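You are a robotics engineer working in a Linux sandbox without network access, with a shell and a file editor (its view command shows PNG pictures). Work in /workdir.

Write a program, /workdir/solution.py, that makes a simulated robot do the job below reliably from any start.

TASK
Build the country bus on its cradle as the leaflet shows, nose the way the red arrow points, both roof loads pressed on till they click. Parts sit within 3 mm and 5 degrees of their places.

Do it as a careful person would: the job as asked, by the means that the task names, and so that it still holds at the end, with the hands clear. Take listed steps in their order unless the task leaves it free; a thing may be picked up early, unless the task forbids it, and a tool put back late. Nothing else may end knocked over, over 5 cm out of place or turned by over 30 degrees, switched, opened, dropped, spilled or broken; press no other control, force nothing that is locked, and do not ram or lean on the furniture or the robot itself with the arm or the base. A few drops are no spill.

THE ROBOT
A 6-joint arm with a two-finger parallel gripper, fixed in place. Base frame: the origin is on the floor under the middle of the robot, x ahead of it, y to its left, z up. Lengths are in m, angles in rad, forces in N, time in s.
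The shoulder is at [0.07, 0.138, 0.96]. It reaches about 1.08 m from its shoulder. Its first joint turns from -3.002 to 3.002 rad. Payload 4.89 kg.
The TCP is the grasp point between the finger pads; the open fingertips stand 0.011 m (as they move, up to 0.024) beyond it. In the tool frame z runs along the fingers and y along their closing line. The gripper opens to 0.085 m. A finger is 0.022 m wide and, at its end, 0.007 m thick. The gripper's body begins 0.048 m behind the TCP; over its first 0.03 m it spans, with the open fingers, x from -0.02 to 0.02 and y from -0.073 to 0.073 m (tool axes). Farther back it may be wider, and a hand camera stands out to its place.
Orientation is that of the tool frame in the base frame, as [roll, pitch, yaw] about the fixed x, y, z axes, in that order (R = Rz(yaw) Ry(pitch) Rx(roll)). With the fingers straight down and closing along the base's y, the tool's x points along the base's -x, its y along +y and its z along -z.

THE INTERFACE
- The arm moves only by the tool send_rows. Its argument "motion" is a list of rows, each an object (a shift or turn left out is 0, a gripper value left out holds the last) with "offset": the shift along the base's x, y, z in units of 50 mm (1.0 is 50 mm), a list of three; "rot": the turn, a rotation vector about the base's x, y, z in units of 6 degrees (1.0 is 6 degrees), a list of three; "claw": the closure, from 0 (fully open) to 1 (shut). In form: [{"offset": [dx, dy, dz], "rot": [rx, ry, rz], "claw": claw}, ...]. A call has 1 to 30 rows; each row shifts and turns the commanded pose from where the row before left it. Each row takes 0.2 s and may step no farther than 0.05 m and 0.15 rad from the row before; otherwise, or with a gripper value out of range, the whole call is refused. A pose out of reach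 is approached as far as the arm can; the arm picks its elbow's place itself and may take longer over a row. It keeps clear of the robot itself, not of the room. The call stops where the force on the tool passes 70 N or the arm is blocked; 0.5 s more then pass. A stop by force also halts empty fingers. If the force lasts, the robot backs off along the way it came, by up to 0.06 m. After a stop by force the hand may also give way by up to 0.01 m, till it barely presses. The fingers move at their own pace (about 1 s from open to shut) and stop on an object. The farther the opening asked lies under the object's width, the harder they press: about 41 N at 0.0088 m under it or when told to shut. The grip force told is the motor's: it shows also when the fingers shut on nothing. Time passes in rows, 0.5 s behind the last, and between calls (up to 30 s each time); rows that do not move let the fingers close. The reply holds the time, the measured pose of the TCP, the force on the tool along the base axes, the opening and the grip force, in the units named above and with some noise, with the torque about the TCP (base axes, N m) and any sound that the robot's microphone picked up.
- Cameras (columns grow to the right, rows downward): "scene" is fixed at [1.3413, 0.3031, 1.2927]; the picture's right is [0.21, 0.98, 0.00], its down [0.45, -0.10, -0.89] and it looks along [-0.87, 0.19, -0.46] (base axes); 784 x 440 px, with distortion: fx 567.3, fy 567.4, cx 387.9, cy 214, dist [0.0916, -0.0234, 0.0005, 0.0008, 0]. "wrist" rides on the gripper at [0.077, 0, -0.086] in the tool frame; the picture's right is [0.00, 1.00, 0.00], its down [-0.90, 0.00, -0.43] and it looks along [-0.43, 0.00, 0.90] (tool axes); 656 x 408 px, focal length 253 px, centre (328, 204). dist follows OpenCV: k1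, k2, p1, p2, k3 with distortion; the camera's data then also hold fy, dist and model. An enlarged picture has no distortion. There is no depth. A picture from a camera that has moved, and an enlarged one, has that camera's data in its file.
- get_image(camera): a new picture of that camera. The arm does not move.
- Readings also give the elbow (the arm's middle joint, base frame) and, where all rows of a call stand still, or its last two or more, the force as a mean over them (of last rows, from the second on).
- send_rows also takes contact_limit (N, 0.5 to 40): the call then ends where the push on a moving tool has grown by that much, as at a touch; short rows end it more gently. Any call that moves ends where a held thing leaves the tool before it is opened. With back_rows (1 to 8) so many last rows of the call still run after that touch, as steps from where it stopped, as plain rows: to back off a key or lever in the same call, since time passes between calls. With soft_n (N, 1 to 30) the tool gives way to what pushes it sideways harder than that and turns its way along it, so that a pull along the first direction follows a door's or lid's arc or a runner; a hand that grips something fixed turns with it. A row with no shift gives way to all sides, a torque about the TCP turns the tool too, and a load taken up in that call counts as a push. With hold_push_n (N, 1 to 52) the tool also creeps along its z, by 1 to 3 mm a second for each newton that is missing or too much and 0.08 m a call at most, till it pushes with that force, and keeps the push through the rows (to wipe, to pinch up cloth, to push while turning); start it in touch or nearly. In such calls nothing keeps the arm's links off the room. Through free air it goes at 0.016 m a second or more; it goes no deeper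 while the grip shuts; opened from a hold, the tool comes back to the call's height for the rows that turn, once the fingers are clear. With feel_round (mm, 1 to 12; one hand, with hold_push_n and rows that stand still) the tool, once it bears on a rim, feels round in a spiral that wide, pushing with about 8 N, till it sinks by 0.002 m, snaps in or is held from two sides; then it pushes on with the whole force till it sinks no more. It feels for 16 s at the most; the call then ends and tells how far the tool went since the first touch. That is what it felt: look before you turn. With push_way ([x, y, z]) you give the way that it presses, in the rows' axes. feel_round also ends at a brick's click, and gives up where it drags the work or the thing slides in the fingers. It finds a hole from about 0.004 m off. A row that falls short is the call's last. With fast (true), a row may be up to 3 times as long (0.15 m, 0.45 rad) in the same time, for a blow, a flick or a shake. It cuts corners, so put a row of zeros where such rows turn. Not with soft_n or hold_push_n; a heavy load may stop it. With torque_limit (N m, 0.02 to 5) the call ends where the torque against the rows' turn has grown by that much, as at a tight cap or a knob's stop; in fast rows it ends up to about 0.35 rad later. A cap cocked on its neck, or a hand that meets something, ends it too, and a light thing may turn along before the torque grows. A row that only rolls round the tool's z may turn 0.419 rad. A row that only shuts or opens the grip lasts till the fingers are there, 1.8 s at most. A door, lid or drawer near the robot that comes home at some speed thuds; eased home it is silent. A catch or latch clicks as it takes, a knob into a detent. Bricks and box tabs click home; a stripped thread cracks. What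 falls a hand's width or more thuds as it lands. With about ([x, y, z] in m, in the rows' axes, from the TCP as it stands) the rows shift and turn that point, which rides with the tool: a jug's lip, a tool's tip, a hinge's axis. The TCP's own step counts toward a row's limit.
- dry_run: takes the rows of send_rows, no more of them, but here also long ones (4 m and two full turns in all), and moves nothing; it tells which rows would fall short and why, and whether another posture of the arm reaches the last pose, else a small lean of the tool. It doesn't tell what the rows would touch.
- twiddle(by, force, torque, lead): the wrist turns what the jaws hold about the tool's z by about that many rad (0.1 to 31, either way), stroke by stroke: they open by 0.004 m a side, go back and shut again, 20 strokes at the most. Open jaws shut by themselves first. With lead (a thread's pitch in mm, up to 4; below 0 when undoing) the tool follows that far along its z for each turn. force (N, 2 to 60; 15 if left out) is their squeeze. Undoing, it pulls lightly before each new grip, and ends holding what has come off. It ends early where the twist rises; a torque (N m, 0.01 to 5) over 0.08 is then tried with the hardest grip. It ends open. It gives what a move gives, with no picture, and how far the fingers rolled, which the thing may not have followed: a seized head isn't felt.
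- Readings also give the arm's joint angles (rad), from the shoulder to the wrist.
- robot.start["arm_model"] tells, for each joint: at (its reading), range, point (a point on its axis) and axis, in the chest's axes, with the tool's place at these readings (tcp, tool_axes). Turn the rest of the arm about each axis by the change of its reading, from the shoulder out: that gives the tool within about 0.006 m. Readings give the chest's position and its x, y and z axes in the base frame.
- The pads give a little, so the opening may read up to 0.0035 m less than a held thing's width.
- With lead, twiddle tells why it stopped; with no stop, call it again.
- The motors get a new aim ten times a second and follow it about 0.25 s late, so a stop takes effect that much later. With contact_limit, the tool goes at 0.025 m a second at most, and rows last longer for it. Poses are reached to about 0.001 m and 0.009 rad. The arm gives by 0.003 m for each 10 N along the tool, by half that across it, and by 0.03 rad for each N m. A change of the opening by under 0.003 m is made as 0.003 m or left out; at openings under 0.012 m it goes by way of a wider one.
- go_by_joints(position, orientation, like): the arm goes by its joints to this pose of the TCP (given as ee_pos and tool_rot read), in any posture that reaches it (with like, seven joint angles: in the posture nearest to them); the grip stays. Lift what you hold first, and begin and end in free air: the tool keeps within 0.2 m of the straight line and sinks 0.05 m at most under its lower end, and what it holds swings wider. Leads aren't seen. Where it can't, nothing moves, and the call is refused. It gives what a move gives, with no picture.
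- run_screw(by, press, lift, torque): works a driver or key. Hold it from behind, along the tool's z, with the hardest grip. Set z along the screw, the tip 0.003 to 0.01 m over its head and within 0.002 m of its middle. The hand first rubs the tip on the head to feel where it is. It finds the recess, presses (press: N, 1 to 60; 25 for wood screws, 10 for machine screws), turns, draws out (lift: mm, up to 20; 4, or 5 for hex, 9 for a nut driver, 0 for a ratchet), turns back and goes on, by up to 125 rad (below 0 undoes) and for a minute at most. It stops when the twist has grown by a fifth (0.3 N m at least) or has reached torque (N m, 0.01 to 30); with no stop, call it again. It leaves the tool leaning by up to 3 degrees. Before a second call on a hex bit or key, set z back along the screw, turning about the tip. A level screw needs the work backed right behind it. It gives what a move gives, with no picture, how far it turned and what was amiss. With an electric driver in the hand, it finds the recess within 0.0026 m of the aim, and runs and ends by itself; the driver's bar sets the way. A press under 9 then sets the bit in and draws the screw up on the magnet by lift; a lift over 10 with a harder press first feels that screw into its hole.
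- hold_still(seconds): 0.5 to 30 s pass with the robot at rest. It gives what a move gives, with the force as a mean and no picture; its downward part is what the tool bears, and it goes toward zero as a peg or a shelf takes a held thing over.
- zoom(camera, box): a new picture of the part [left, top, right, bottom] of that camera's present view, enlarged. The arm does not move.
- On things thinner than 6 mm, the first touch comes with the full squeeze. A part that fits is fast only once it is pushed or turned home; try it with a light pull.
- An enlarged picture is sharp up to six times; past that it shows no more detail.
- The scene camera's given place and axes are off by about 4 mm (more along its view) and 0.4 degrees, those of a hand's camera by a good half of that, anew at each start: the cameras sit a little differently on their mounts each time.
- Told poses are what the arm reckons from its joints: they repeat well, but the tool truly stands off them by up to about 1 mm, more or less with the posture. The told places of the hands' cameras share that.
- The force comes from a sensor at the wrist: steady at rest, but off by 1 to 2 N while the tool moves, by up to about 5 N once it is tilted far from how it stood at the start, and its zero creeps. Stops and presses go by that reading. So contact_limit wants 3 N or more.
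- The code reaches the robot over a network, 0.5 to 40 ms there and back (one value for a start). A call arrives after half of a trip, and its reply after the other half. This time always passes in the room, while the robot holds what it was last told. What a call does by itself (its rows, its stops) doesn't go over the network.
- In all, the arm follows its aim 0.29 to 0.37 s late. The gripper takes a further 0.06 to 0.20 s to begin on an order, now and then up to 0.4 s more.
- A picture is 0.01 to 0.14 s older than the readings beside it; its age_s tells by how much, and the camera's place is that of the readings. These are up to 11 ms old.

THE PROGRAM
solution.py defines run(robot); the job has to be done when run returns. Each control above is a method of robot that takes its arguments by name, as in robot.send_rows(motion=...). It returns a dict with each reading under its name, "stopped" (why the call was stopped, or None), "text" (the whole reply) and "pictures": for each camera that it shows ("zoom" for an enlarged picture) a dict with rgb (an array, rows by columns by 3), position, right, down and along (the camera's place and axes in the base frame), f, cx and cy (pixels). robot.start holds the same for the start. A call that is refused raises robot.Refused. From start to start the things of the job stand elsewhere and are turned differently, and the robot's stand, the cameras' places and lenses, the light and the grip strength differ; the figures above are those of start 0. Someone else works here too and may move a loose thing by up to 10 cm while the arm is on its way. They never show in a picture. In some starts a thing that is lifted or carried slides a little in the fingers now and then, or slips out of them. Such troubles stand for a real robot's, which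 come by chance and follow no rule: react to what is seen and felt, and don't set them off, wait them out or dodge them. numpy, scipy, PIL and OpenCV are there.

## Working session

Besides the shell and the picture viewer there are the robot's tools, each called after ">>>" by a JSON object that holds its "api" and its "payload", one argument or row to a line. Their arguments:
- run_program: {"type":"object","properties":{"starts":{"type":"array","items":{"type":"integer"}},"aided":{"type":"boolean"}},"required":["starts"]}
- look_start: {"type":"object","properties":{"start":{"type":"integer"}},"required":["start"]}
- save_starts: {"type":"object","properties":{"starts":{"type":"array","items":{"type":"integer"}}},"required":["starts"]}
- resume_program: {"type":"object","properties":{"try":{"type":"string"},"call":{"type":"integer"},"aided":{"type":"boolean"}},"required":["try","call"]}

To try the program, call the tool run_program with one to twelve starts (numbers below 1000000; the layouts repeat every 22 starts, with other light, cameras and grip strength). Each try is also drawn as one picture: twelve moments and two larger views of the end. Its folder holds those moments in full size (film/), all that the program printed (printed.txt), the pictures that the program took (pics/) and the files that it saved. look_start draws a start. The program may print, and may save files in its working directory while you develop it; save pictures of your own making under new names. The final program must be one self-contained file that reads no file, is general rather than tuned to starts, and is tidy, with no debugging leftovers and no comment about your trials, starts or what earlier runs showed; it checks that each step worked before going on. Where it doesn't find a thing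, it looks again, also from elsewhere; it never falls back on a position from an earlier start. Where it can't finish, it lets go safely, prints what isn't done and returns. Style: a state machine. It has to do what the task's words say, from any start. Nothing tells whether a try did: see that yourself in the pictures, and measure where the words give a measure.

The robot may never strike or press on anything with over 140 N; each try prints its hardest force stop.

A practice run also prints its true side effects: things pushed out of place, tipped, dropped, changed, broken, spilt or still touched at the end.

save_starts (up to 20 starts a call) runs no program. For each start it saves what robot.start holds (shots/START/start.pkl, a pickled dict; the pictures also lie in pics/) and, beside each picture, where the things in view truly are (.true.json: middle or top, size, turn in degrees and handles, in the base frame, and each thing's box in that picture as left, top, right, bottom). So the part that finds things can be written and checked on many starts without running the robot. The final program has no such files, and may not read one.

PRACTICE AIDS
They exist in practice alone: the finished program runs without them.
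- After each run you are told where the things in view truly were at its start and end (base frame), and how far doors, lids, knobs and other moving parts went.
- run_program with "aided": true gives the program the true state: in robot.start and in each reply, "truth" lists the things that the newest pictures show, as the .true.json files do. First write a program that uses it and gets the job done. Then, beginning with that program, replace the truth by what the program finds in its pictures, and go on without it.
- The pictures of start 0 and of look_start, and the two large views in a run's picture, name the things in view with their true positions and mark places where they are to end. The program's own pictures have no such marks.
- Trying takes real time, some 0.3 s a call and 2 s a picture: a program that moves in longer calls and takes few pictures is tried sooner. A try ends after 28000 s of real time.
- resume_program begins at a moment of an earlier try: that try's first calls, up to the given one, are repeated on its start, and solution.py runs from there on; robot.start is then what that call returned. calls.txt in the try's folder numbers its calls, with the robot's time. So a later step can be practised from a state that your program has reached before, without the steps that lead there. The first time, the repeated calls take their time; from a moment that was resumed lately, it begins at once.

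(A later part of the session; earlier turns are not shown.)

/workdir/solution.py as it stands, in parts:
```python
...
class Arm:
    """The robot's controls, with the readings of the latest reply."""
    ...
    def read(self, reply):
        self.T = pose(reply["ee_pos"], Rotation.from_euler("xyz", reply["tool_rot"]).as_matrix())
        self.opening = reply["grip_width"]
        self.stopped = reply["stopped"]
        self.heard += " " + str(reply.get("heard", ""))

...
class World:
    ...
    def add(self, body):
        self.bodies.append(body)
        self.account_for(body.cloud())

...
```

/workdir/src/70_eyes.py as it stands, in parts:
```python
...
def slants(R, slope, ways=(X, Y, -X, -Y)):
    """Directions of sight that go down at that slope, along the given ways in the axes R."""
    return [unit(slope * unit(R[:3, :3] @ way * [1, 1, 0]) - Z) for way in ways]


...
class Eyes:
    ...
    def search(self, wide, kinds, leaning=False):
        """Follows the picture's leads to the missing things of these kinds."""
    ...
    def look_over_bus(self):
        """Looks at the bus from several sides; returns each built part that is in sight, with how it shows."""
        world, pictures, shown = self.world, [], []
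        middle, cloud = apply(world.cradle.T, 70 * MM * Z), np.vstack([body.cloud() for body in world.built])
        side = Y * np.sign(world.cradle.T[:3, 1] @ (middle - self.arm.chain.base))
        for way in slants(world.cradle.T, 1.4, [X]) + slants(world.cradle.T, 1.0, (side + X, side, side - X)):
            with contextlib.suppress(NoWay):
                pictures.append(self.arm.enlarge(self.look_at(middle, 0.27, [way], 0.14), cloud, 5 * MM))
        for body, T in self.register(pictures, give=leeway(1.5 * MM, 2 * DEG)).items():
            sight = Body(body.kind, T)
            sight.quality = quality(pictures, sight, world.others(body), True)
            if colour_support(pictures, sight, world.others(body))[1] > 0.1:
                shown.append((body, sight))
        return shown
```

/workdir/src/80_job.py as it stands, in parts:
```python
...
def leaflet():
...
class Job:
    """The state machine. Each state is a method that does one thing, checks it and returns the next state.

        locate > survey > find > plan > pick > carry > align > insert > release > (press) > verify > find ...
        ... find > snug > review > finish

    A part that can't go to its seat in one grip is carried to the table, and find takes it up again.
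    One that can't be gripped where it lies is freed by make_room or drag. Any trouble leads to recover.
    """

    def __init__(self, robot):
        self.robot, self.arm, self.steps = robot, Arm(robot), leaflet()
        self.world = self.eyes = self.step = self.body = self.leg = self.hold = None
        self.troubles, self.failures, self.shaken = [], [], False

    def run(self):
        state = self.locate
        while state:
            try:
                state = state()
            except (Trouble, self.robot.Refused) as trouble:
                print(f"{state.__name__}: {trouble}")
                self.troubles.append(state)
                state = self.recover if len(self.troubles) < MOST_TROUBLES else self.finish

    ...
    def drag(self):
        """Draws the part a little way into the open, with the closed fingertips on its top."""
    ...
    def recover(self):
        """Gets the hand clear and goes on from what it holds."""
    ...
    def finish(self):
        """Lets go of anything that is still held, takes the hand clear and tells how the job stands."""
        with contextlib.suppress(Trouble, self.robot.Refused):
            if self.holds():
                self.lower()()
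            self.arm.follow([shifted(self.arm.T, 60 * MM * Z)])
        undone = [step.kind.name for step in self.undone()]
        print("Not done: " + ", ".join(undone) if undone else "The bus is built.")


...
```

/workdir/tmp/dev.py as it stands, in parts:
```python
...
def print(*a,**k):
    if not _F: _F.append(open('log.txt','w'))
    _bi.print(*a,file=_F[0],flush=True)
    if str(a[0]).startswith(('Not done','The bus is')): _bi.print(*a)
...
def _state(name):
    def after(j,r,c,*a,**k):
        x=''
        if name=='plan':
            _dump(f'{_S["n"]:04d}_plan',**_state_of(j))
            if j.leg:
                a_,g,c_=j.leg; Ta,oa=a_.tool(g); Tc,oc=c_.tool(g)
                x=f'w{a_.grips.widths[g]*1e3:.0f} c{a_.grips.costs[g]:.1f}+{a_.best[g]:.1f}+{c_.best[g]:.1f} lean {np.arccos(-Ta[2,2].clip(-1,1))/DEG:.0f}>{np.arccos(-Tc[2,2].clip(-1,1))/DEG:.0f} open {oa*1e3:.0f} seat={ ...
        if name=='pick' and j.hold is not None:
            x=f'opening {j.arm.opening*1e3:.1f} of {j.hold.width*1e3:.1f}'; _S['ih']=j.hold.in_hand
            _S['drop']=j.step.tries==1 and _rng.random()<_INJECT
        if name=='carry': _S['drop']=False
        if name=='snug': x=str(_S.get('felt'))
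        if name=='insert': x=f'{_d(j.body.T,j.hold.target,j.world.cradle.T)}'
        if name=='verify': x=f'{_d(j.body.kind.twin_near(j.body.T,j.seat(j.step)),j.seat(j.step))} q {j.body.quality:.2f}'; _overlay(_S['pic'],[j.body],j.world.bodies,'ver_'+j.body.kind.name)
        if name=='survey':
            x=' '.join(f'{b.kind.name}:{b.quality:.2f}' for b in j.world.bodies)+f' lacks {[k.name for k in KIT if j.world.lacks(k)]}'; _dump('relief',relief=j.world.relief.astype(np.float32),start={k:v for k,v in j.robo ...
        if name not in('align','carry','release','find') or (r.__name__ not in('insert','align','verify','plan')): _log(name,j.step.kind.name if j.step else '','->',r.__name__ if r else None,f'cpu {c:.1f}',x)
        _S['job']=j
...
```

```bash
cd /workdir && cat src/30_vision.py src/37_stereo.py
```

```text
# ---------------------------------------------------------------- pictures and pose fitting

class Body:
    """A thing of some kind, or a bare shape, at a pose."""

    def __init__(self, kind, T):
        self.kind, self.model, self.T = kind, getattr(kind, "model", kind), T
        self.quality = 0.0

    def cloud(self):
        return apply(self.T, self.model.cloud)

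    def share_in(self, other):
        """How much of this body lies well inside the other."""
        if norm(self.middle() - other.middle()) > self.model.radius + other.model.radius:
            return 0.0
        core = apply(inverse(other.T) @ self.T, self.model.skin - 2 * MM * self.model.skin_normals)
        return np.mean(other.model.colour_at(core) != "")

    def cuts(self, other):
        return self.share_in(other) > 0.05

    def middle(self):
        return apply(self.T, self.model.centre)


class Shot:
    """One standpoint of a camera. Its slip is how far it truly stands off its told place.

    Where the camera's colour cast is not given, it is taken from the first picture.
    """

    def __init__(self, mount=None, hand=(), cast=None):
        self.mount = np.eye(4) if mount is None else mount
        self.hand, self.cast = list(hand), cast
        self.slip = np.zeros(6)


class Picture:
    def __init__(self, data, shot):
        self.shot, self.f, self.centre = shot, data["f"], np.array([data["cx"], data["cy"]])
        rgb = np.ascontiguousarray(data["rgb"], np.float32)
        if shot.cast is None:
            shot.cast = colour_cast(rgb)
        self.rgb = np.round(rgb / shot.cast).clip(0, 255).astype(np.uint8)
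        if data.get("dist") is not None:
            K = np.array([[self.f, 0, data["cx"]], [0, data.get("fy", self.f), data["cy"]], [0, 0, 1]])
            self.rgb = cv2.undistort(self.rgb, K, np.array(data["dist"], float))
        axes = Rotation.from_matrix(np.array([data["right"], data["down"], data["along"]]).T)
        self.told = pose(data["position"], axes.as_matrix())
        self.size = np.array(self.rgb.shape[1::-1])
        self.grey = table_grey(self.rgb)
        self._slopes = self._tints = None

    def camera(self):
        return nudged(self.told @ self.shot.mount, self.shot.slip)

    def project(self, points):
        """The points' pixels and depths."""
        q = apply(inverse(self.camera()), points)
        depth = np.maximum(q[..., 2], 1e-3)
        return q[..., :2] / depth[..., None] * self.f + self.centre, depth

    def rays(self, pixels):
        flat = (np.asarray(pixels, float) - self.centre) / self.f
        return np.concatenate([flat, np.ones_like(flat[..., :1])], -1) @ self.camera()[:3, :3].T

    def shows(self, pixels, margin=3):
        return ((pixels > margin) & (pixels < self.size - 1 - margin)).all(-1)

    def on_level(self, pixels, height):
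        """Where the pixels' rays meet the level plane of that height."""
        eye, rays = self.camera()[:3, 3], self.rays(pixels)
        return eye + rays * (height - eye[2]) / np.minimum(rays[..., 2:], -1e-3)

    def reduced(self, factor):
        """A coarser copy."""
        small = copy.copy(self)
        small.rgb = cv2.resize(self.rgb, None, fx=1 / factor, fy=1 / factor, interpolation=cv2.INTER_AREA)
        small.f, small.centre, small.size = self.f / factor, self.centre / factor, np.array(small.rgb.shape[1::-1])
        small._slopes = small._tints = None
        return small

    def slopes(self):
        """The colour gradients across and down, on a scale that lifts the dark tones."""
        if self._slopes is None:
            tone = cv2.GaussianBlur((self.rgb.astype(np.float32) / 255 + 0.02) ** 0.7, (0, 0), 0.9)
            self._slopes = [cv2.Scharr(tone, -1, dx, 1 - dx, scale=1 / 32) for dx in (1, 0)]
        return self._slopes

    def tints(self):
        """Hue, saturation and value, with the table's grey as white."""
        if self._tints is None:
            smooth = cv2.GaussianBlur(self.rgb.astype(np.float32), (0, 0), 0.8)
            grey = self.grey.astype(np.float32)
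            self._tints = cv2.cvtColor(stretched(smooth) / stretched(grey), cv2.COLOR_RGB2HSV)
            self._tints[..., 2] = (smooth / grey).max(2)
        return self._tints

    def silhouette(self, solids, T):
        """Which pixels the solids cover at that pose, and a rim round them."""
        mask = np.zeros(self.rgb.shape[:2], np.uint8)
        for solid in solids:
            pixels, depth = self.project(apply(T, solid.corners))
            if depth.min() > 5 * MM:
                cv2.fillConvexPoly(mask, cv2.convexHull(np.floor(pixels).astype(np.int32)), 1)
        return cv2.dilate(mask, np.ones((5, 5), np.uint8)) > 0


def stretched(rgb):
    """Undoes the way in which a camera squeezes bright tones, which would shift their hues."""
    return rgb + 2.44 * np.maximum(rgb - 105, 0) ** 3 / 255 ** 2


def colour_cast(rgb):
    """A camera's gains for red, green and blue, taking the plainest bright surfaces in its picture as grey."""
    smooth = cv2.blur(rgb, (9, 9))
    level = smooth.mean(2)
    roughness = cv2.blur(np.abs(cv2.GaussianBlur(rgb.mean(2), (0, 0), 1.2) - level), (9, 9)) / (level + 1) ** 2
    colours = smooth[roughness <= np.percentile(roughness, 15)] + 1
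    return np.median(colours / colours.mean(1, keepdims=True), 0)


def table_grey(rgb):
    """The colour of the commonest grey in a picture, which is the table's."""
    pixels = rgb[::5, ::5].reshape(-1, 3).clip(1).astype(float)
    chroma = np.log(pixels) - np.log(pixels).mean(1, keepdims=True)
    usable, grey = (pixels.min(1) > 50) & (pixels.max(1) < 250), np.full(3, 128.0)
    for radius in (0.25, 0.15, 0.08, 0.05, 0.05):
        near = usable & (np.linalg.norm(chroma - np.log(grey) + np.log(grey).mean(), axis=1) < radius)
        if near.any():
            grey = np.median(pixels[near], 0)
    return grey


def sample(image, pixels):
    """The image's values at a 2-d array of pixel positions, given from the picture's corner."""
    return cv2.remap(image, (pixels - 0.5).astype(np.float32), None, cv2.INTER_LINEAR)


def in_sight(picture, points, bodies):
    """Which of the points are in the picture and hidden by none of the bodies."""
    eye = picture.camera()[:3, 3]
    seen = picture.shows(picture.project(points)[0])
    for body in list(bodies) + picture.shot.hand:
        which = np.flatnonzero(seen)
        to = body.middle() - eye
        if len(which) and (to @ to - (unit(points[which] - eye) @ to) ** 2).min() < body.model.radius ** 2:
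            seen[which] = ~hidden_by(body.model.solids, body.T, eye, points[which])
    return seen


def visible_edges(picture, body, others, most=None):
    """The body's edge samples in the picture: points, normals in the picture and rim flags."""
    eye = picture.camera()[:3, 3]
    points, tangents, rim = body.model.outline(apply(inverse(body.T), eye))
    points, tangents = apply(body.T, points), tangents @ body.T[:3, :3].T
    keep = np.abs((unit(points - eye) * tangents).sum(1)) < 0.95
    if most:
        keep &= np.arange(len(keep)) * 0.618034 % 1 < 2 * most / len(body.model.edge_rows)
    keep[keep] = in_sight(picture, points[keep], [body] + [b for b in others if b is not body])
    points, tangents = points[keep], tangents[keep]
    along = unit(picture.project(points + tangents * 0.1 * MM)[0] - picture.project(points)[0])
    return points, along[:, ::-1] * [-1, 1], rim[keep]


EDGE_CONTRAST = 0.012


class Match:
    """The edges that a picture shows near a body's own edges."""

    def __init__(self, picture, body, others, reach):
        self.picture, self.body = picture, body
        self.points, normals, self.rim = visible_edges(picture, body, others)
        self.count = len(self.points)
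        if not self.count:
            return
        pixels, depth = picture.project(self.points)
        self.pixels, self.normals, self.pixel = pixels, normals, depth / picture.f
        span = int(np.clip(reach / np.median(self.pixel), 3, 60)) + 1
        line = pixels[:, None] + normals[:, None] * np.arange(-span, span + 1)[:, None]
        side = normals[:, None, ::-1] * [-1.5, 1.5]
        gx, gy = (sum(sample(g, line + k * side) for k in (-1, 0, 1)) / 3 for g in picture.slopes())
        nx, ny = normals[:, 0, None, None], normals[:, 1, None, None]
        response = np.linalg.norm(gx * nx + gy * ny, axis=2) - 0.7 * np.linalg.norm(gy * nx - gx * ny, axis=2)
        before, here, after = response[:, :-2], response[:, 1:-1], response[:, 2:]
        peaks = np.where((here > before) & (here >= after), np.maximum(here, 0), 0)
        where = np.arange(1 - span, span) + 0.5 * (before - after) / np.minimum(before + after - 2 * here, -1e-9)
        best = np.argsort(-peaks, axis=1)[:, :5]
        height = np.take_along_axis(peaks, best, 1)
        self.strength = height ** 2 / (height ** 2 + EDGE_CONTRAST ** 2)
        self.offsets = np.where(height > 0, np.take_along_axis(where, best, 1), 0) * self.pixel[:, None]
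        flat = (pixels - picture.centre) / picture.f
        self.across = np.c_[normals, -(normals * flat).sum(1)] @ picture.camera()[:3, :3].T

    def jacobian(self, pivot):
        return np.c_[self.across, np.cross(self.points - pivot, self.across)]

    def pull(self, moved, blur):
        """For each sample, the offset of the edge that it belongs to and a weight."""
        blur = np.maximum(blur, 0.8 * self.pixel)[:, None]
        like = self.strength * np.exp(-0.5 * ((self.offsets - moved[:, None]) / blur) ** 2)
        total = like.sum(1) + 1e-12
        noise = np.hypot(0.6 * MM, 1.5 * self.pixel) * np.sqrt(2 * MM / self.body.model.step)
        return (like * self.offsets).sum(1) / total, total / (total + 0.15) / noise ** 2

    def found(self):
        """For each sample, how surely the picture has an edge right there."""
        close = np.abs(self.offsets) < np.maximum(0.5 * MM, 1.1 * self.pixel)[:, None]
        return (self.strength * close).max(1)


def leeway(shift, angle, R=None):
    """The information matrix of a pose that is known to these sigmas, in the axes R."""
    axes = np.kron(np.eye(2), np.eye(3) if R is None else R[:3, :3])
    return axes @ np.diag(np.r_[np.broadcast_to(shift, 3), np.broadcast_to(angle, 3)] ** -2.0) @ axes.T


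def fit(pictures, loose, fixed=(), others=(), reach=2 * MM, slip=None, mount=None):
    """Moves the loose bodies till their edges lie on those in the pictures.

    loose maps each body to the leeway of its present pose. The fixed bodies are matched but stay
    put; the others only hide things. With slip or mount (leeways) each shot's standpoint, or the
    camera's place on the hand, is fitted too.
    """
    shots = list(dict.fromkeys(picture.shot for picture in pictures))
    index = {item: 6 * k for k, item in enumerate(list(loose) + (shots if slip is not None else []))}
    size = 6 * len(index) + 6
    prior = np.zeros((size, size))
    for item, k in index.items():
        prior[k:k + 6, k:k + 6] = loose.get(item, slip)
    prior[-6:, -6:] = leeway(1e-7, 1e-7) if mount is None else mount
    scene = list(dict.fromkeys([*loose, *fixed, *others]))
    total = np.zeros(size)
    blurs = [reach]
    while blurs[-1] > 0.25 * MM:
        blurs.append(max(blurs[-1] * 0.5, 0.25 * MM))
    for blur in blurs:
        terms = []
        for picture in pictures:
            camera = picture.camera()
            for body in [*loose, *fixed]:
                match = Match(picture, body, scene, 2.5 * blur + 0.5 * MM)
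                if not match.count:
                    continue
                J = np.zeros((match.count, size))
                by_camera = -match.jacobian(camera[:3, 3])
                J[:, -6:] = by_camera @ np.kron(np.eye(2), camera[:3, :3])
                if body in index:
                    J[:, index[body]:index[body] + 6] = match.jacobian(body.T[:3, 3])
                if picture.shot in index:
                    J[:, index[picture.shot]:index[picture.shot] + 6] = by_camera
                terms.append((match, J))
        step = np.zeros(size)
        for share in (1.0, 1.0, 0.85, 0.85, 0.7, 0.7, 0.6, 0.6):
            H, g = prior.copy(), -prior @ total
            for match, J in terms:
                offset, weight = match.pull(J @ step, blur * share)
                H += J.T @ (J * weight[:, None])
                g += J.T @ (weight * offset)
            step = np.linalg.solve(H, g)
        total += step
        for item, k in index.items():
            if item in loose:
                item.T = nudged(item.T, step[k:k + 6])
            else:
                item.slip = item.slip + step[k:k + 6]
        if mount is not None:
            shots[0].mount[:] = shots[0].mount @ nudged(np.eye(4), step[-6:])


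def edge_support(pictures, body, others):
    """How much of the body's visible outline the pictures bear out, on the whole and on its weakest side."""
    compass = np.array([np.cos(np.arange(8) * np.pi / 4), np.sin(np.arange(8) * np.pi / 4)])
    found, weights, sides = [], [], []
    for picture in pictures:
        match = Match(picture, body, others, MM)
        if match.count:
            outward = np.sign((match.normals * (match.pixels - match.pixels.mean(0))).sum(1, keepdims=True))
            found.append(match.found())
            weights.append(np.where(match.rim, 1.0, 0.4))
            sides.append(np.maximum(outward * match.normals @ compass, 0) ** 2)
    if not found:
        return 0.0
    found, weights = np.concatenate(found), np.concatenate(weights)
    sides, whole = np.vstack(sides) * weights[:, None], found @ weights / weights.sum()
    return float(np.sqrt(whole * ((found @ sides + whole / 2) / (sides.sum(0) + 0.5)).min()))


# ---------------------------------------------------------------- depth from two pictures

def stereo_points(left, right, level):
    """Points on what stands above the level, from two pictures taken side by side at one height."""
    eye, base = left.camera()[:3, 3], right.camera()[:3, 3] - left.camera()[:3, 3]
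    cell, size = 2 * MM, np.array([900, 700])
    ahead = unit(base * [1, 1, 0])
    middle = left.on_level(left.centre, level)
    grid = np.dstack(np.meshgrid(*[(np.arange(n) - n / 2) * cell for n in size])) @ [ahead, np.cross(Z, ahead)] + middle
    views, usable = [], []
    for picture in (left, right):
        pixels = picture.project(grid)[0]
        views.append(sample(picture.rgb, pixels))
        usable.append(sample(1 - explained(picture, ()), pixels) > 0.99)
    matcher = cv2.StereoSGBM_create(minDisparity=-16, numDisparities=80, blockSize=5, P1=300, P2=2400, disp12MaxDiff=1,
                                    uniquenessRatio=15, speckleWindowSize=40, speckleRange=1)
    shift = matcher.compute(*views).astype(np.float32) / 16
    rows, columns = np.indices(shift.shape, np.float32)
    partner = np.dstack([columns - shift, rows]) + 0.5
    smooth = [cv2.GaussianBlur(view.astype(np.float32), (0, 0), 0.8) for view in views]
    contrast = cv2.blur(np.abs(cv2.Sobel(smooth[0], cv2.CV_32F, 1, 0, scale=1 / 8)).max(2), (5, 5))
    mismatch = cv2.blur(np.abs(smooth[0] - sample(smooth[1], partner)).max(2), (5, 5))
    sure = cv2.erode((usable[0] & (sample(usable[1].astype(np.uint8), partner) > 0)).astype(np.uint8), np.ones((7, 7))) > 0
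    sure &= (shift > 0.3) & (contrast > 5) & (mismatch < 4 + 0.45 * contrast)
    share = norm(base) / (norm(base) + shift[sure] * cell)
    return eye + (grid[sure] - eye) * share[:, None]
```

```bash
cd /workdir && cat src/35_finder.py; sed -n 140,165p src/70_eyes.py
```

```text
# ---------------------------------------------------------------- recognising things

# The spans of hue (degrees), saturation and value that each paint shows beside the table's grey.
PAINTS = {
    "red": ((-1, 9), (0.38, 1), (0.2, 9)),
    "orange": ((15, 21.3), (0.38, 1), (0.2, 9)),
    "wood": ((24, 30), (0.36, 0.75), (0.15, 9)),
    "tan": ((26.5, 34), (0.24, 0.5), (0.2, 9)),
    "yellow": ((33, 46), (0.42, 1), (0.2, 9)),
    "green": ((70, 150), (0.16, 0.7), (0.12, 9)),
    "blue": ((215, 232), (0.26, 1), (0.12, 9)),
    "cream": ((28, 50), (0.1, 0.36), (0.35, 9)),
    "silver": (None, (-1, 0.13), (0.4, 9)),
    "mirrored wood": ((18, 38), (0.05, 0.25), (0.4, 1.15)),
    "table": (None, (-1, 0.04), (0.6, 1.2)),
}


def within(values, span, soft):
    return np.clip(1 + np.minimum(values - span[0], span[1] - values) / soft, 0, 1)


def likeness(tints, colour):
    """How well the pixels' tints fit a paint, from 0 to 1."""
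    hue, saturation, value = np.moveaxis(tints, -1, 0)
    if colour == "any":
        return np.ones_like(value)
    if colour == "black":
        return within(value, (-1, 0.5), 0.25) * within(saturation * value, (-1, 0.08), 0.07)
    hues, saturations, values = PAINTS[colour]
    like = within(saturation, saturations, 0.02 + 0.2 * abs(saturations[0]) if hues else 0.06) * within(value, values, 0.15)
    if colour == "silver":
        return np.maximum(like, 0.85 * likeness(tints, "mirrored wood"))
    return like * within((hue + 60) % 360 - 60, hues, 2.5 + 0.8 / np.maximum(value, 0.1)) if hues else like


def explained(picture, bodies):
    """How far each pixel is accounted for by the hand or by one of the bodies."""
    share = np.zeros(picture.rgb.shape[:2], np.float32)
    for body in bodies:
        for colour in set(body.model.colours) - {"any"}:
            where = picture.silhouette([s for s in body.model.solids + body.model.marks if s.colour == colour], body.T)
            share[where] = np.maximum(share[where], likeness(picture.tints()[where], colour))
    share = cv2.morphologyEx(share, cv2.MORPH_CLOSE, np.ones((5, 5), np.uint8))
    for hand in picture.shot.hand:
        share[picture.silhouette(hand.model.solids, hand.T)] = 1
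    return share


def leads(picture, kind, free, level):
    """Places over the level where the picture has an unexplained patch of the kind's colours."""
    tints, model, found = picture.tints(), kind.model, []
    level += 15 * MM
    pixel = picture.project(picture.on_level(picture.centre, level))[1] / picture.f
    sigma = 0.5 * model.radius / pixel
    shrink = max(1, int(sigma / 4))
    for rank, colour in enumerate(kind.keys):
        like = likeness(tints, colour)
        if colour == "silver":
            value = (100 * tints[..., 2]).clip(0, 255).astype(np.uint8)
            like = like * within(np.abs(value - cv2.medianBlur(value, 21).astype(np.float32)), (30, 999), 18)
        small = cv2.resize((like * free).astype(np.float32), None, fx=1 / shrink, fy=1 / shrink, interpolation=cv2.INTER_AREA)
        density = cv2.GaussianBlur(small, (0, 0), sigma / shrink)
        expected = model.area * (model.skin_colours == colour).mean() / 5 / (3 * np.pi * (sigma * pixel) ** 2)
        peaks = (density >= ndimage.maximum_filter(density, 2 * int(sigma / shrink) + 1)) & (density > 0.12 * expected)
        for v, u in np.argwhere(peaks):
            oddness = abs(np.log(density[v, u] / expected)) + rank
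            found.append((oddness, picture.on_level(np.array([u + 0.5, v + 0.5]) * shrink, level)))
    return [place for oddness, place in sorted(found, key=lambda lead: lead[0]) if oddness < 2.5]


def facing_skin(picture, body, others, most):
    """Some of the body's skin points that the picture shows: points, colours and seen areas."""
    model = body.model
    facing = (unit(apply(inverse(body.T), picture.camera()[:3, 3]) - model.skin) * model.skin_normals).sum(1)
    which = np.flatnonzero(facing > 0.15)
    every = max(1.0, len(which) / most)
    which = which[np.argsort(which * 0.618034 % 1)[:most]]
    points = apply(body.T, model.skin[which])
    seen = in_sight(picture, points, [body] + [b for b in others if b is not body])
    return points[seen], model.skin_colours[which[seen]], facing[which[seen]] * every * (1.5 * model.step) ** 2


def colour_support(pictures, body, others, expected=False):
    """How well the pictures show the body's colours, and the share of its skin that they see.

    Silver mirrors what is near it, so on a body that is expected to be there it may take any colour.
    """
    right, total = np.zeros((2, len(body.model.colours)))
    for picture in pictures:
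        points, colours, areas = facing_skin(picture, body, others, 600)
        pixels = picture.project(points)[0].astype(int)
        tints = picture.tints()[pixels[:, 1], pixels[:, 0]]
        for k, colour in enumerate(body.model.colours):
            if colour != "any":
                least = 0.75 if expected and colour == "silver" else 0.0
                right[k] += likeness(tints[colours == colour], colour).clip(least) @ areas[colours == colour]
                total[k] += areas[colours == colour].sum()
    weights = (total + 20 * MM ** 2) ** -0.3
    return float(right @ weights / (total @ weights + 1e-12)), total.sum() / body.model.area


def quality(pictures, body, others, expected=False):
    """How well the pictures bear the body out, from 0 to 1, by its edges, its colours and its room."""
    colours, seen = colour_support(pictures, body, others, expected)
    if seen < 1 / 60:
        return 0.0
    clash = max((body.share_in(other) for other in others if other is not body), default=0.0)
    return edge_support(pictures, body, others) * colours * np.interp(clash - 0.15 * expected, [0.03, 0.07, 0.4], [1, 0.6, 0])


class Scanner:
    """Slides a kind's outline and colours over a coarse copy of a picture."""
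    SLANTS, EDGE_WORTH = 8, 3 * MM

    def __init__(self, picture, kind, place, others):
        self.kind, self.pixel = kind, max(0.9 * MM, kind.model.radius / 60)
        self.full, self.others = picture, others
        fine = picture.project(place)[1] / picture.f
        self.picture = picture.reduced(max(1.0, self.pixel / fine))
        self.pixel = max(self.pixel, fine)
        tints, free = self.picture.tints(), 1 - explained(self.picture, others)
        plain = likeness(tints, "table")
        layers = []
        for colour in kind.model.colours:
            like = likeness(tints, colour)
            layers.append(free * (like * (2 - plain) - 1) - 0.2 * (1 - free))
        gx, gy = self.picture.slopes()
        for angle in np.arange(self.SLANTS) * np.pi / self.SLANTS:
            c, s = np.cos(angle), np.sin(angle)
            response = np.maximum(np.linalg.norm(gx * c + gy * s, axis=2) - np.linalg.norm(gy * c - gx * s, axis=2), 0)
            layers.append(cv2.GaussianBlur(response ** 2 / (response ** 2 + 0.03 ** 2), (0, 0), 0.8) * 2 - 0.5)
        self.pad = int(kind.model.radius / self.pixel) + 30
        self.layers = np.pad(np.array(layers, np.float32), [(0, 0), (self.pad,) * 2, (self.pad,) * 2])

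    def template(self, body):
        picture = self.picture
        points, colours, areas = facing_skin(picture, body, (), 130)
        edges, normals, rim = visible_edges(picture, body, (), 150)
        slants = np.round(np.arctan2(normals[:, 1], normals[:, 0]) / np.pi * self.SLANTS).astype(int) % self.SLANTS
        length = max(1.0, len(body.model.edge_rows) / 2 / 150) * body.model.step
        pixels, depth = picture.project(np.vstack([points, edges]))
        return (pixels, np.r_[np.searchsorted(body.model.colours, colours), len(body.model.colours) + slants],
                np.r_[areas, np.where(rim, 1.0, 0.5) * length * self.EDGE_WORTH] / depth ** 2)

    def slide(self, T, reach, stride):
        """The best score of the pose within reach on its level, and the pose that has it."""
        body = Body(self.kind, T)
        pixels, layers, weights = self.template(body)
        steps = np.arange(-(reach / self.pixel // stride), reach / self.pixel // stride + 1).astype(int) * stride
        shifts = np.array(list(itertools.product(steps, steps)))
        _, height, width = self.layers.shape
        at = np.floor(pixels).astype(int) + self.pad
        spots = (layers * height * width + at @ [1, width])[:, None] + shifts @ [1, width]
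        scores = weights @ self.layers.take(spots, mode="clip")
        middle = body.middle()
        there = self.picture.on_level(self.picture.project(middle)[0] + shifts[np.argmax(scores)], middle[2])
        return scores.max(), shifted(T, there - middle)

    def search(self, poses, reach, step, keep=4):
        """The best few distinct poses near the given ones, which are a step of yaw apart."""
        stride = 2 if reach < 14 * self.pixel else 3
        best = []
        for _, T in sorted((self.slide(T, reach, stride) for T in poses), key=lambda item: -item[0]):
            if all(apart(self.kind, T, other)[1] > min(2.5 * step, 37 * DEG) for other in best):
                best.append(T)
            if len(best) == 2 * keep:
                break
        finer = [max((self.slide(spun(self.kind, T, share * step), 3.1 * self.pixel, 1)
                      for share in (-0.5, -0.25, 0, 0.25, 0.5)), key=lambda item: item[0]) for T in best]
        return sorted(finer, key=lambda item: -item[0])[:keep]

    def climb(self, best):
        """Turns a scored pose every way and moves it along the sight, in ever finer steps, while its score grows."""
        for step in np.repeat([12, 6, 3, 1.5], 2) * DEG:
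            for move in range(4):
                T = best[1]
                sight = apply(T, self.kind.model.centre) - self.picture.camera()[:3, 3]
                tries = [spun(self.kind, T, s, T[:3, move]) if move < 3 else shifted(T, 0.3 * s * sight) for s in (-step, step)]
                best = max([best] + [self.slide(T, 5.1 * self.pixel, 1) for T in tries], key=lambda item: item[0])
        return best

    def bodies(self, found, give):
        """The better of the scored poses as bodies that are fitted to the full picture."""
        bodies = [Body(self.kind, T) for score, T in found if score > max(0.0, 0.7 * found[0][0])]
        for body in bodies:
            fit([self.full], {body: give}, others=self.others, reach=2 * self.pixel)
            body.quality = quality([self.full], body, self.others)
        return bodies


def spun(kind, T, angle, axis=Z):
    """The pose turned about an axis through the thing's middle."""
    middle = apply(T, kind.model.centre)
    return pose(middle) @ pose(R=turn(axis * angle)) @ pose(-middle) @ T


def apart(kind, A, B):
    """The distance and the angle between two poses of a thing, its symmetries aside."""
    A = kind.twin_near(A, B)
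    return norm(apply(A, kind.model.centre) - apply(B, kind.model.centre)), norm(difference(A, B)[3:])


def resting_poses(kind, place, level, step, rests=None):
    """The kind in each of its rests and at each step of yaw, with its middle over the place."""
    for rest in rests or kind.rests:
        middle = apply(rest, kind.model.centre) * [1, 1, 0]
        T = shifted(rest, np.r_[place[:2], level] - middle)
        for angle in np.arange(0, 2 * np.pi - 1e-6, step):
            if angle and apart(kind, spun(kind, T, angle), T)[1] < 0.4 * step:
                break
            yield spun(kind, T, angle)


def tipping_axes(T):
    """Four level axes, along and across a thing that lies at T."""
    along = unit(T[:3, np.argmin(np.abs(T[2, :3]))] * [1, 1, 0])
    return [along, -along, np.cross(Z, along), np.cross(along, Z)]


def tipped(kind, T, angle, axis):
    """The thing tipped up out of its rest T, on one of its edges."""
    before, T = apply(T, kind.model.corners), spun(kind, T, angle, axis)
    after = apply(T, kind.model.corners)
    low = np.argmin(after[:, 2])
    return shifted(T, np.r_[before[low, :2], before[:, 2].min()] - after[low])


def leaning_poses(kind, rest, place, level):
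    """The kind tipped out of that rest in all directions, with its middle over the place."""
    for flat in resting_poses(kind, place, level, 30 * DEG, [rest]):
        for axis, angle in itertools.product(tipping_axes(flat), (20, 40)):
            T = tipped(kind, flat, angle * DEG, axis)
            if apart(kind, T, flat)[1] > 10 * DEG:
                yield shifted(T, (place - apply(T, kind.model.centre)) * [1, 1, 0])


def brinks(kind, rest):
    """Poses on an edge from which the thing falls into that rest, each with the height of the fall."""
    weight = kind.model.skin.mean(0)
    for axis in tipping_axes(rest):
        poses = [tipped(kind, rest, angle * DEG, axis) for angle in range(0, 91, 5)]
        heights = np.array([apply(T, weight)[2] for T in poses])
        steepest = np.argmax(np.r_[np.diff(heights), 0] <= 0.02 * MM) - 2
        for k in {steepest, 2 * steepest // 3}:
            if k > 1:
                yield poses[k], heights[k] - heights[0]


FREE = leeway(4 * MM, 8 * DEG)
ON_LEVEL = leeway([4 * MM, 4 * MM, 0.4 * MM], [0.5 * DEG, 0.5 * DEG, 8 * DEG])


def recognise(picture, kind, place, levels, others, give=ON_LEVEL):
    """Likely bodies of the kind that rest on one of the levels near the place."""
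    step = (15 if kind.model.radius < 60 * MM else 7.5) * DEG
    scanner = Scanner(picture, kind, place, others)
    pixel = picture.project(place)[0]
    poses = [T for level in levels for T in resting_poses(kind, picture.on_level(pixel, level + 15 * MM), level, step)]
    found = scanner.search(poses, 8 * MM + 0.4 * kind.model.radius, step)
    return scanner.bodies(found, give)


def recognise_leaning(picture, kind, place, levels, others):
    """The like for a thing that leans on something."""
    scanner, pixel, found = Scanner(picture, kind, place, others), picture.project(place)[0], []
    levels = np.linspace(min(levels), max(levels), int(np.ptp(levels) / (35 * MM)) + 1)
    for rest in kind.rests:
        poses = [T for level in levels for T in leaning_poses(kind, rest, picture.on_level(pixel, level + 15 * MM), level)]
        found += map(scanner.climb, scanner.search(poses, 8 * MM + 0.4 * kind.model.radius, 30 * DEG, 3))
    return scanner.bodies(sorted(found, key=lambda item: -item[0])[:6], FREE)
            self.world.add(body)
        elif body.quality > DOUBTFUL:
            self.hunches.append(body)

    def follow_hunches(self, kind):
        """Takes a close look at the likeliest of the doubtful sightings of that kind."""
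        hunches = sorted((body for body in self.hunches if body.kind is kind), key=lambda body: -body.quality)
        self.hunches = [body for body in self.hunches if body.kind is not kind]
        for _ in range(3):
            hunches = list(filter(self.is_new, hunches))
            if hunches:
                body = hunches[0]
                hunches = [other for other in hunches if norm(other.middle() - body.middle()) > 20 * MM]
                if self.inspect(body) and (body.quality > SURE or self.world.tall_clutter().query(body.middle())[0] > 40 * MM):
                    self.world.add(body)

    def track_down(self, kind, everywhere):
        """Looks for the missing things of a kind: near where one was lost, and then all over."""
        world, views = self.world, []
        if kind in world.lost:
            place = np.r_[world.lost.pop(kind)[:2], world.table]
            views += [(place, 0.3, -Z)] + [(place, 0.3, way) for way in slants(world.cradle.T, 0.6, (Y, X, -X))]
        for way in [-Z] + slants(world.cradle.T, 0.5, (Y, X, -X)) if everywhere else ():
            views += [(apply(world.cradle.T, np.r_[station, 0]), 0.36, way) for station in SURVEY_STATIONS]
        self.follow_hunches(kind)
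        for count, (place, distance, way) in enumerate(views):
```

```bash
cd /workdir && cp -r src tmp/src_026 && python3 - <<'EOF'
import re
def sub(path,a,b):
    s=open(path).read(); assert s.count(a)==1,(path,a,s.count(a)); open(path,'w').write(s.replace(a,b))
sub('src/70_eyes.py',"slants(world.cradle.T, 1.4, [X]) + slants(world.cradle.T, 1.0, (side + X, side, side - X))",
    "slants(world.cradle.T, 1.0, (side - X, side, side + X)) + slants(world.cradle.T, 1.4, [X])")
sub('src/80_job.py',"""    One that can't be gripped where it lies is freed by make_room or drag. Any trouble leads to recover.
""","""    One that can't be gripped where it lies is freed by make_room or drag. Any mishap leads to recover:
    a check that fails, a call that is refused, or a picture that holds too little to compute with.
""")
sub('src/80_job.py',"""        self.robot, self.arm, self.steps = robot, Arm(robot), leaflet()
""","""        self.arm, self.steps, self.mishaps = Arm(robot), leaflet(), (Trouble, robot.Refused, ValueError)
""")
sub('src/80_job.py',"except (Trouble, self.robot.Refused) as trouble:","except self.mishaps as trouble:")
sub('src/80_job.py',"contextlib.suppress(Trouble, self.robot.Refused)","contextlib.suppress(*self.mishaps)")
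sub('tmp/dev.py',"j.robot.start.items()","j.arm.robot.start.items()")
EOF
grep -n "self.robot" src/80_job.py; ./build.sh && python3 - <<'EOF'
import ast,collections,re
src=open('/workdir/solution.py').read(); t=ast.parse(src)
uses=collections.Counter()
for n in ast.walk(t):
    if isinstance(n,ast.Name) and isinstance(n.ctx,ast.Load): uses[n.id]+=1
    if isinstance(n,ast.Attribute) and isinstance(n.ctx,ast.Load): uses[n.attr]+=1
defs=set()
for n in ast.walk(t):
    if isinstance(n,(ast.FunctionDef,ast.ClassDef)): defs.add(n.name)
    if isinstance(n,ast.Attribute) and isinstance(n.ctx,ast.Store): defs.add(n.attr)
    if isinstance(n,(ast.Import,ast.ImportFrom)): defs|={a.asname or a.name for a in n.names}
for n in t.body:
    if isinstance(n,ast.Assign): defs|={x.id for x in ast.walk(n) if isinstance(x,ast.Name) and isinstance(x.ctx,ast.Store)}
print('unused',[d for d in defs if not uses[d] and not d.startswith('__')])
for f in ast.walk(t):
    if isinstance(f,ast.FunctionDef):
        st={x.id for x in ast.walk(f) if isinstance(x,ast.Name) and isinstance(x.ctx,ast.Store)}|{a.arg for a in f.args.args}
        ld={x.id for x in ast.walk(f) if isinstance(x,ast.Name) and isinstance(x.ctx,ast.Load)}
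        if st-ld-{'_','self','cls'}: print(f.name,st-ld-{'_','self','cls'})
print('longest line',max(map(len,src.splitlines())), sum(len(l)>130 for l in src.splitlines()))
print([l for l in src.splitlines() if re.search(r'open\(|truth|pickle|imwrite|TODO|debug|start \d|earlier run',l)])
EOF
grep -n "#" solution.py | grep -v -- "----"
```

```text
2550 solution.py
unused []
longest line 135 2
['def way_into_the_open(obstacles, tool, cloud, length):', '        shift = way_into_the_open(obstacles, tool, body.cloud(), 40 * MM)']
848:# The spans of hue (degrees), saturation and value that each paint shows beside the table's grey.
```

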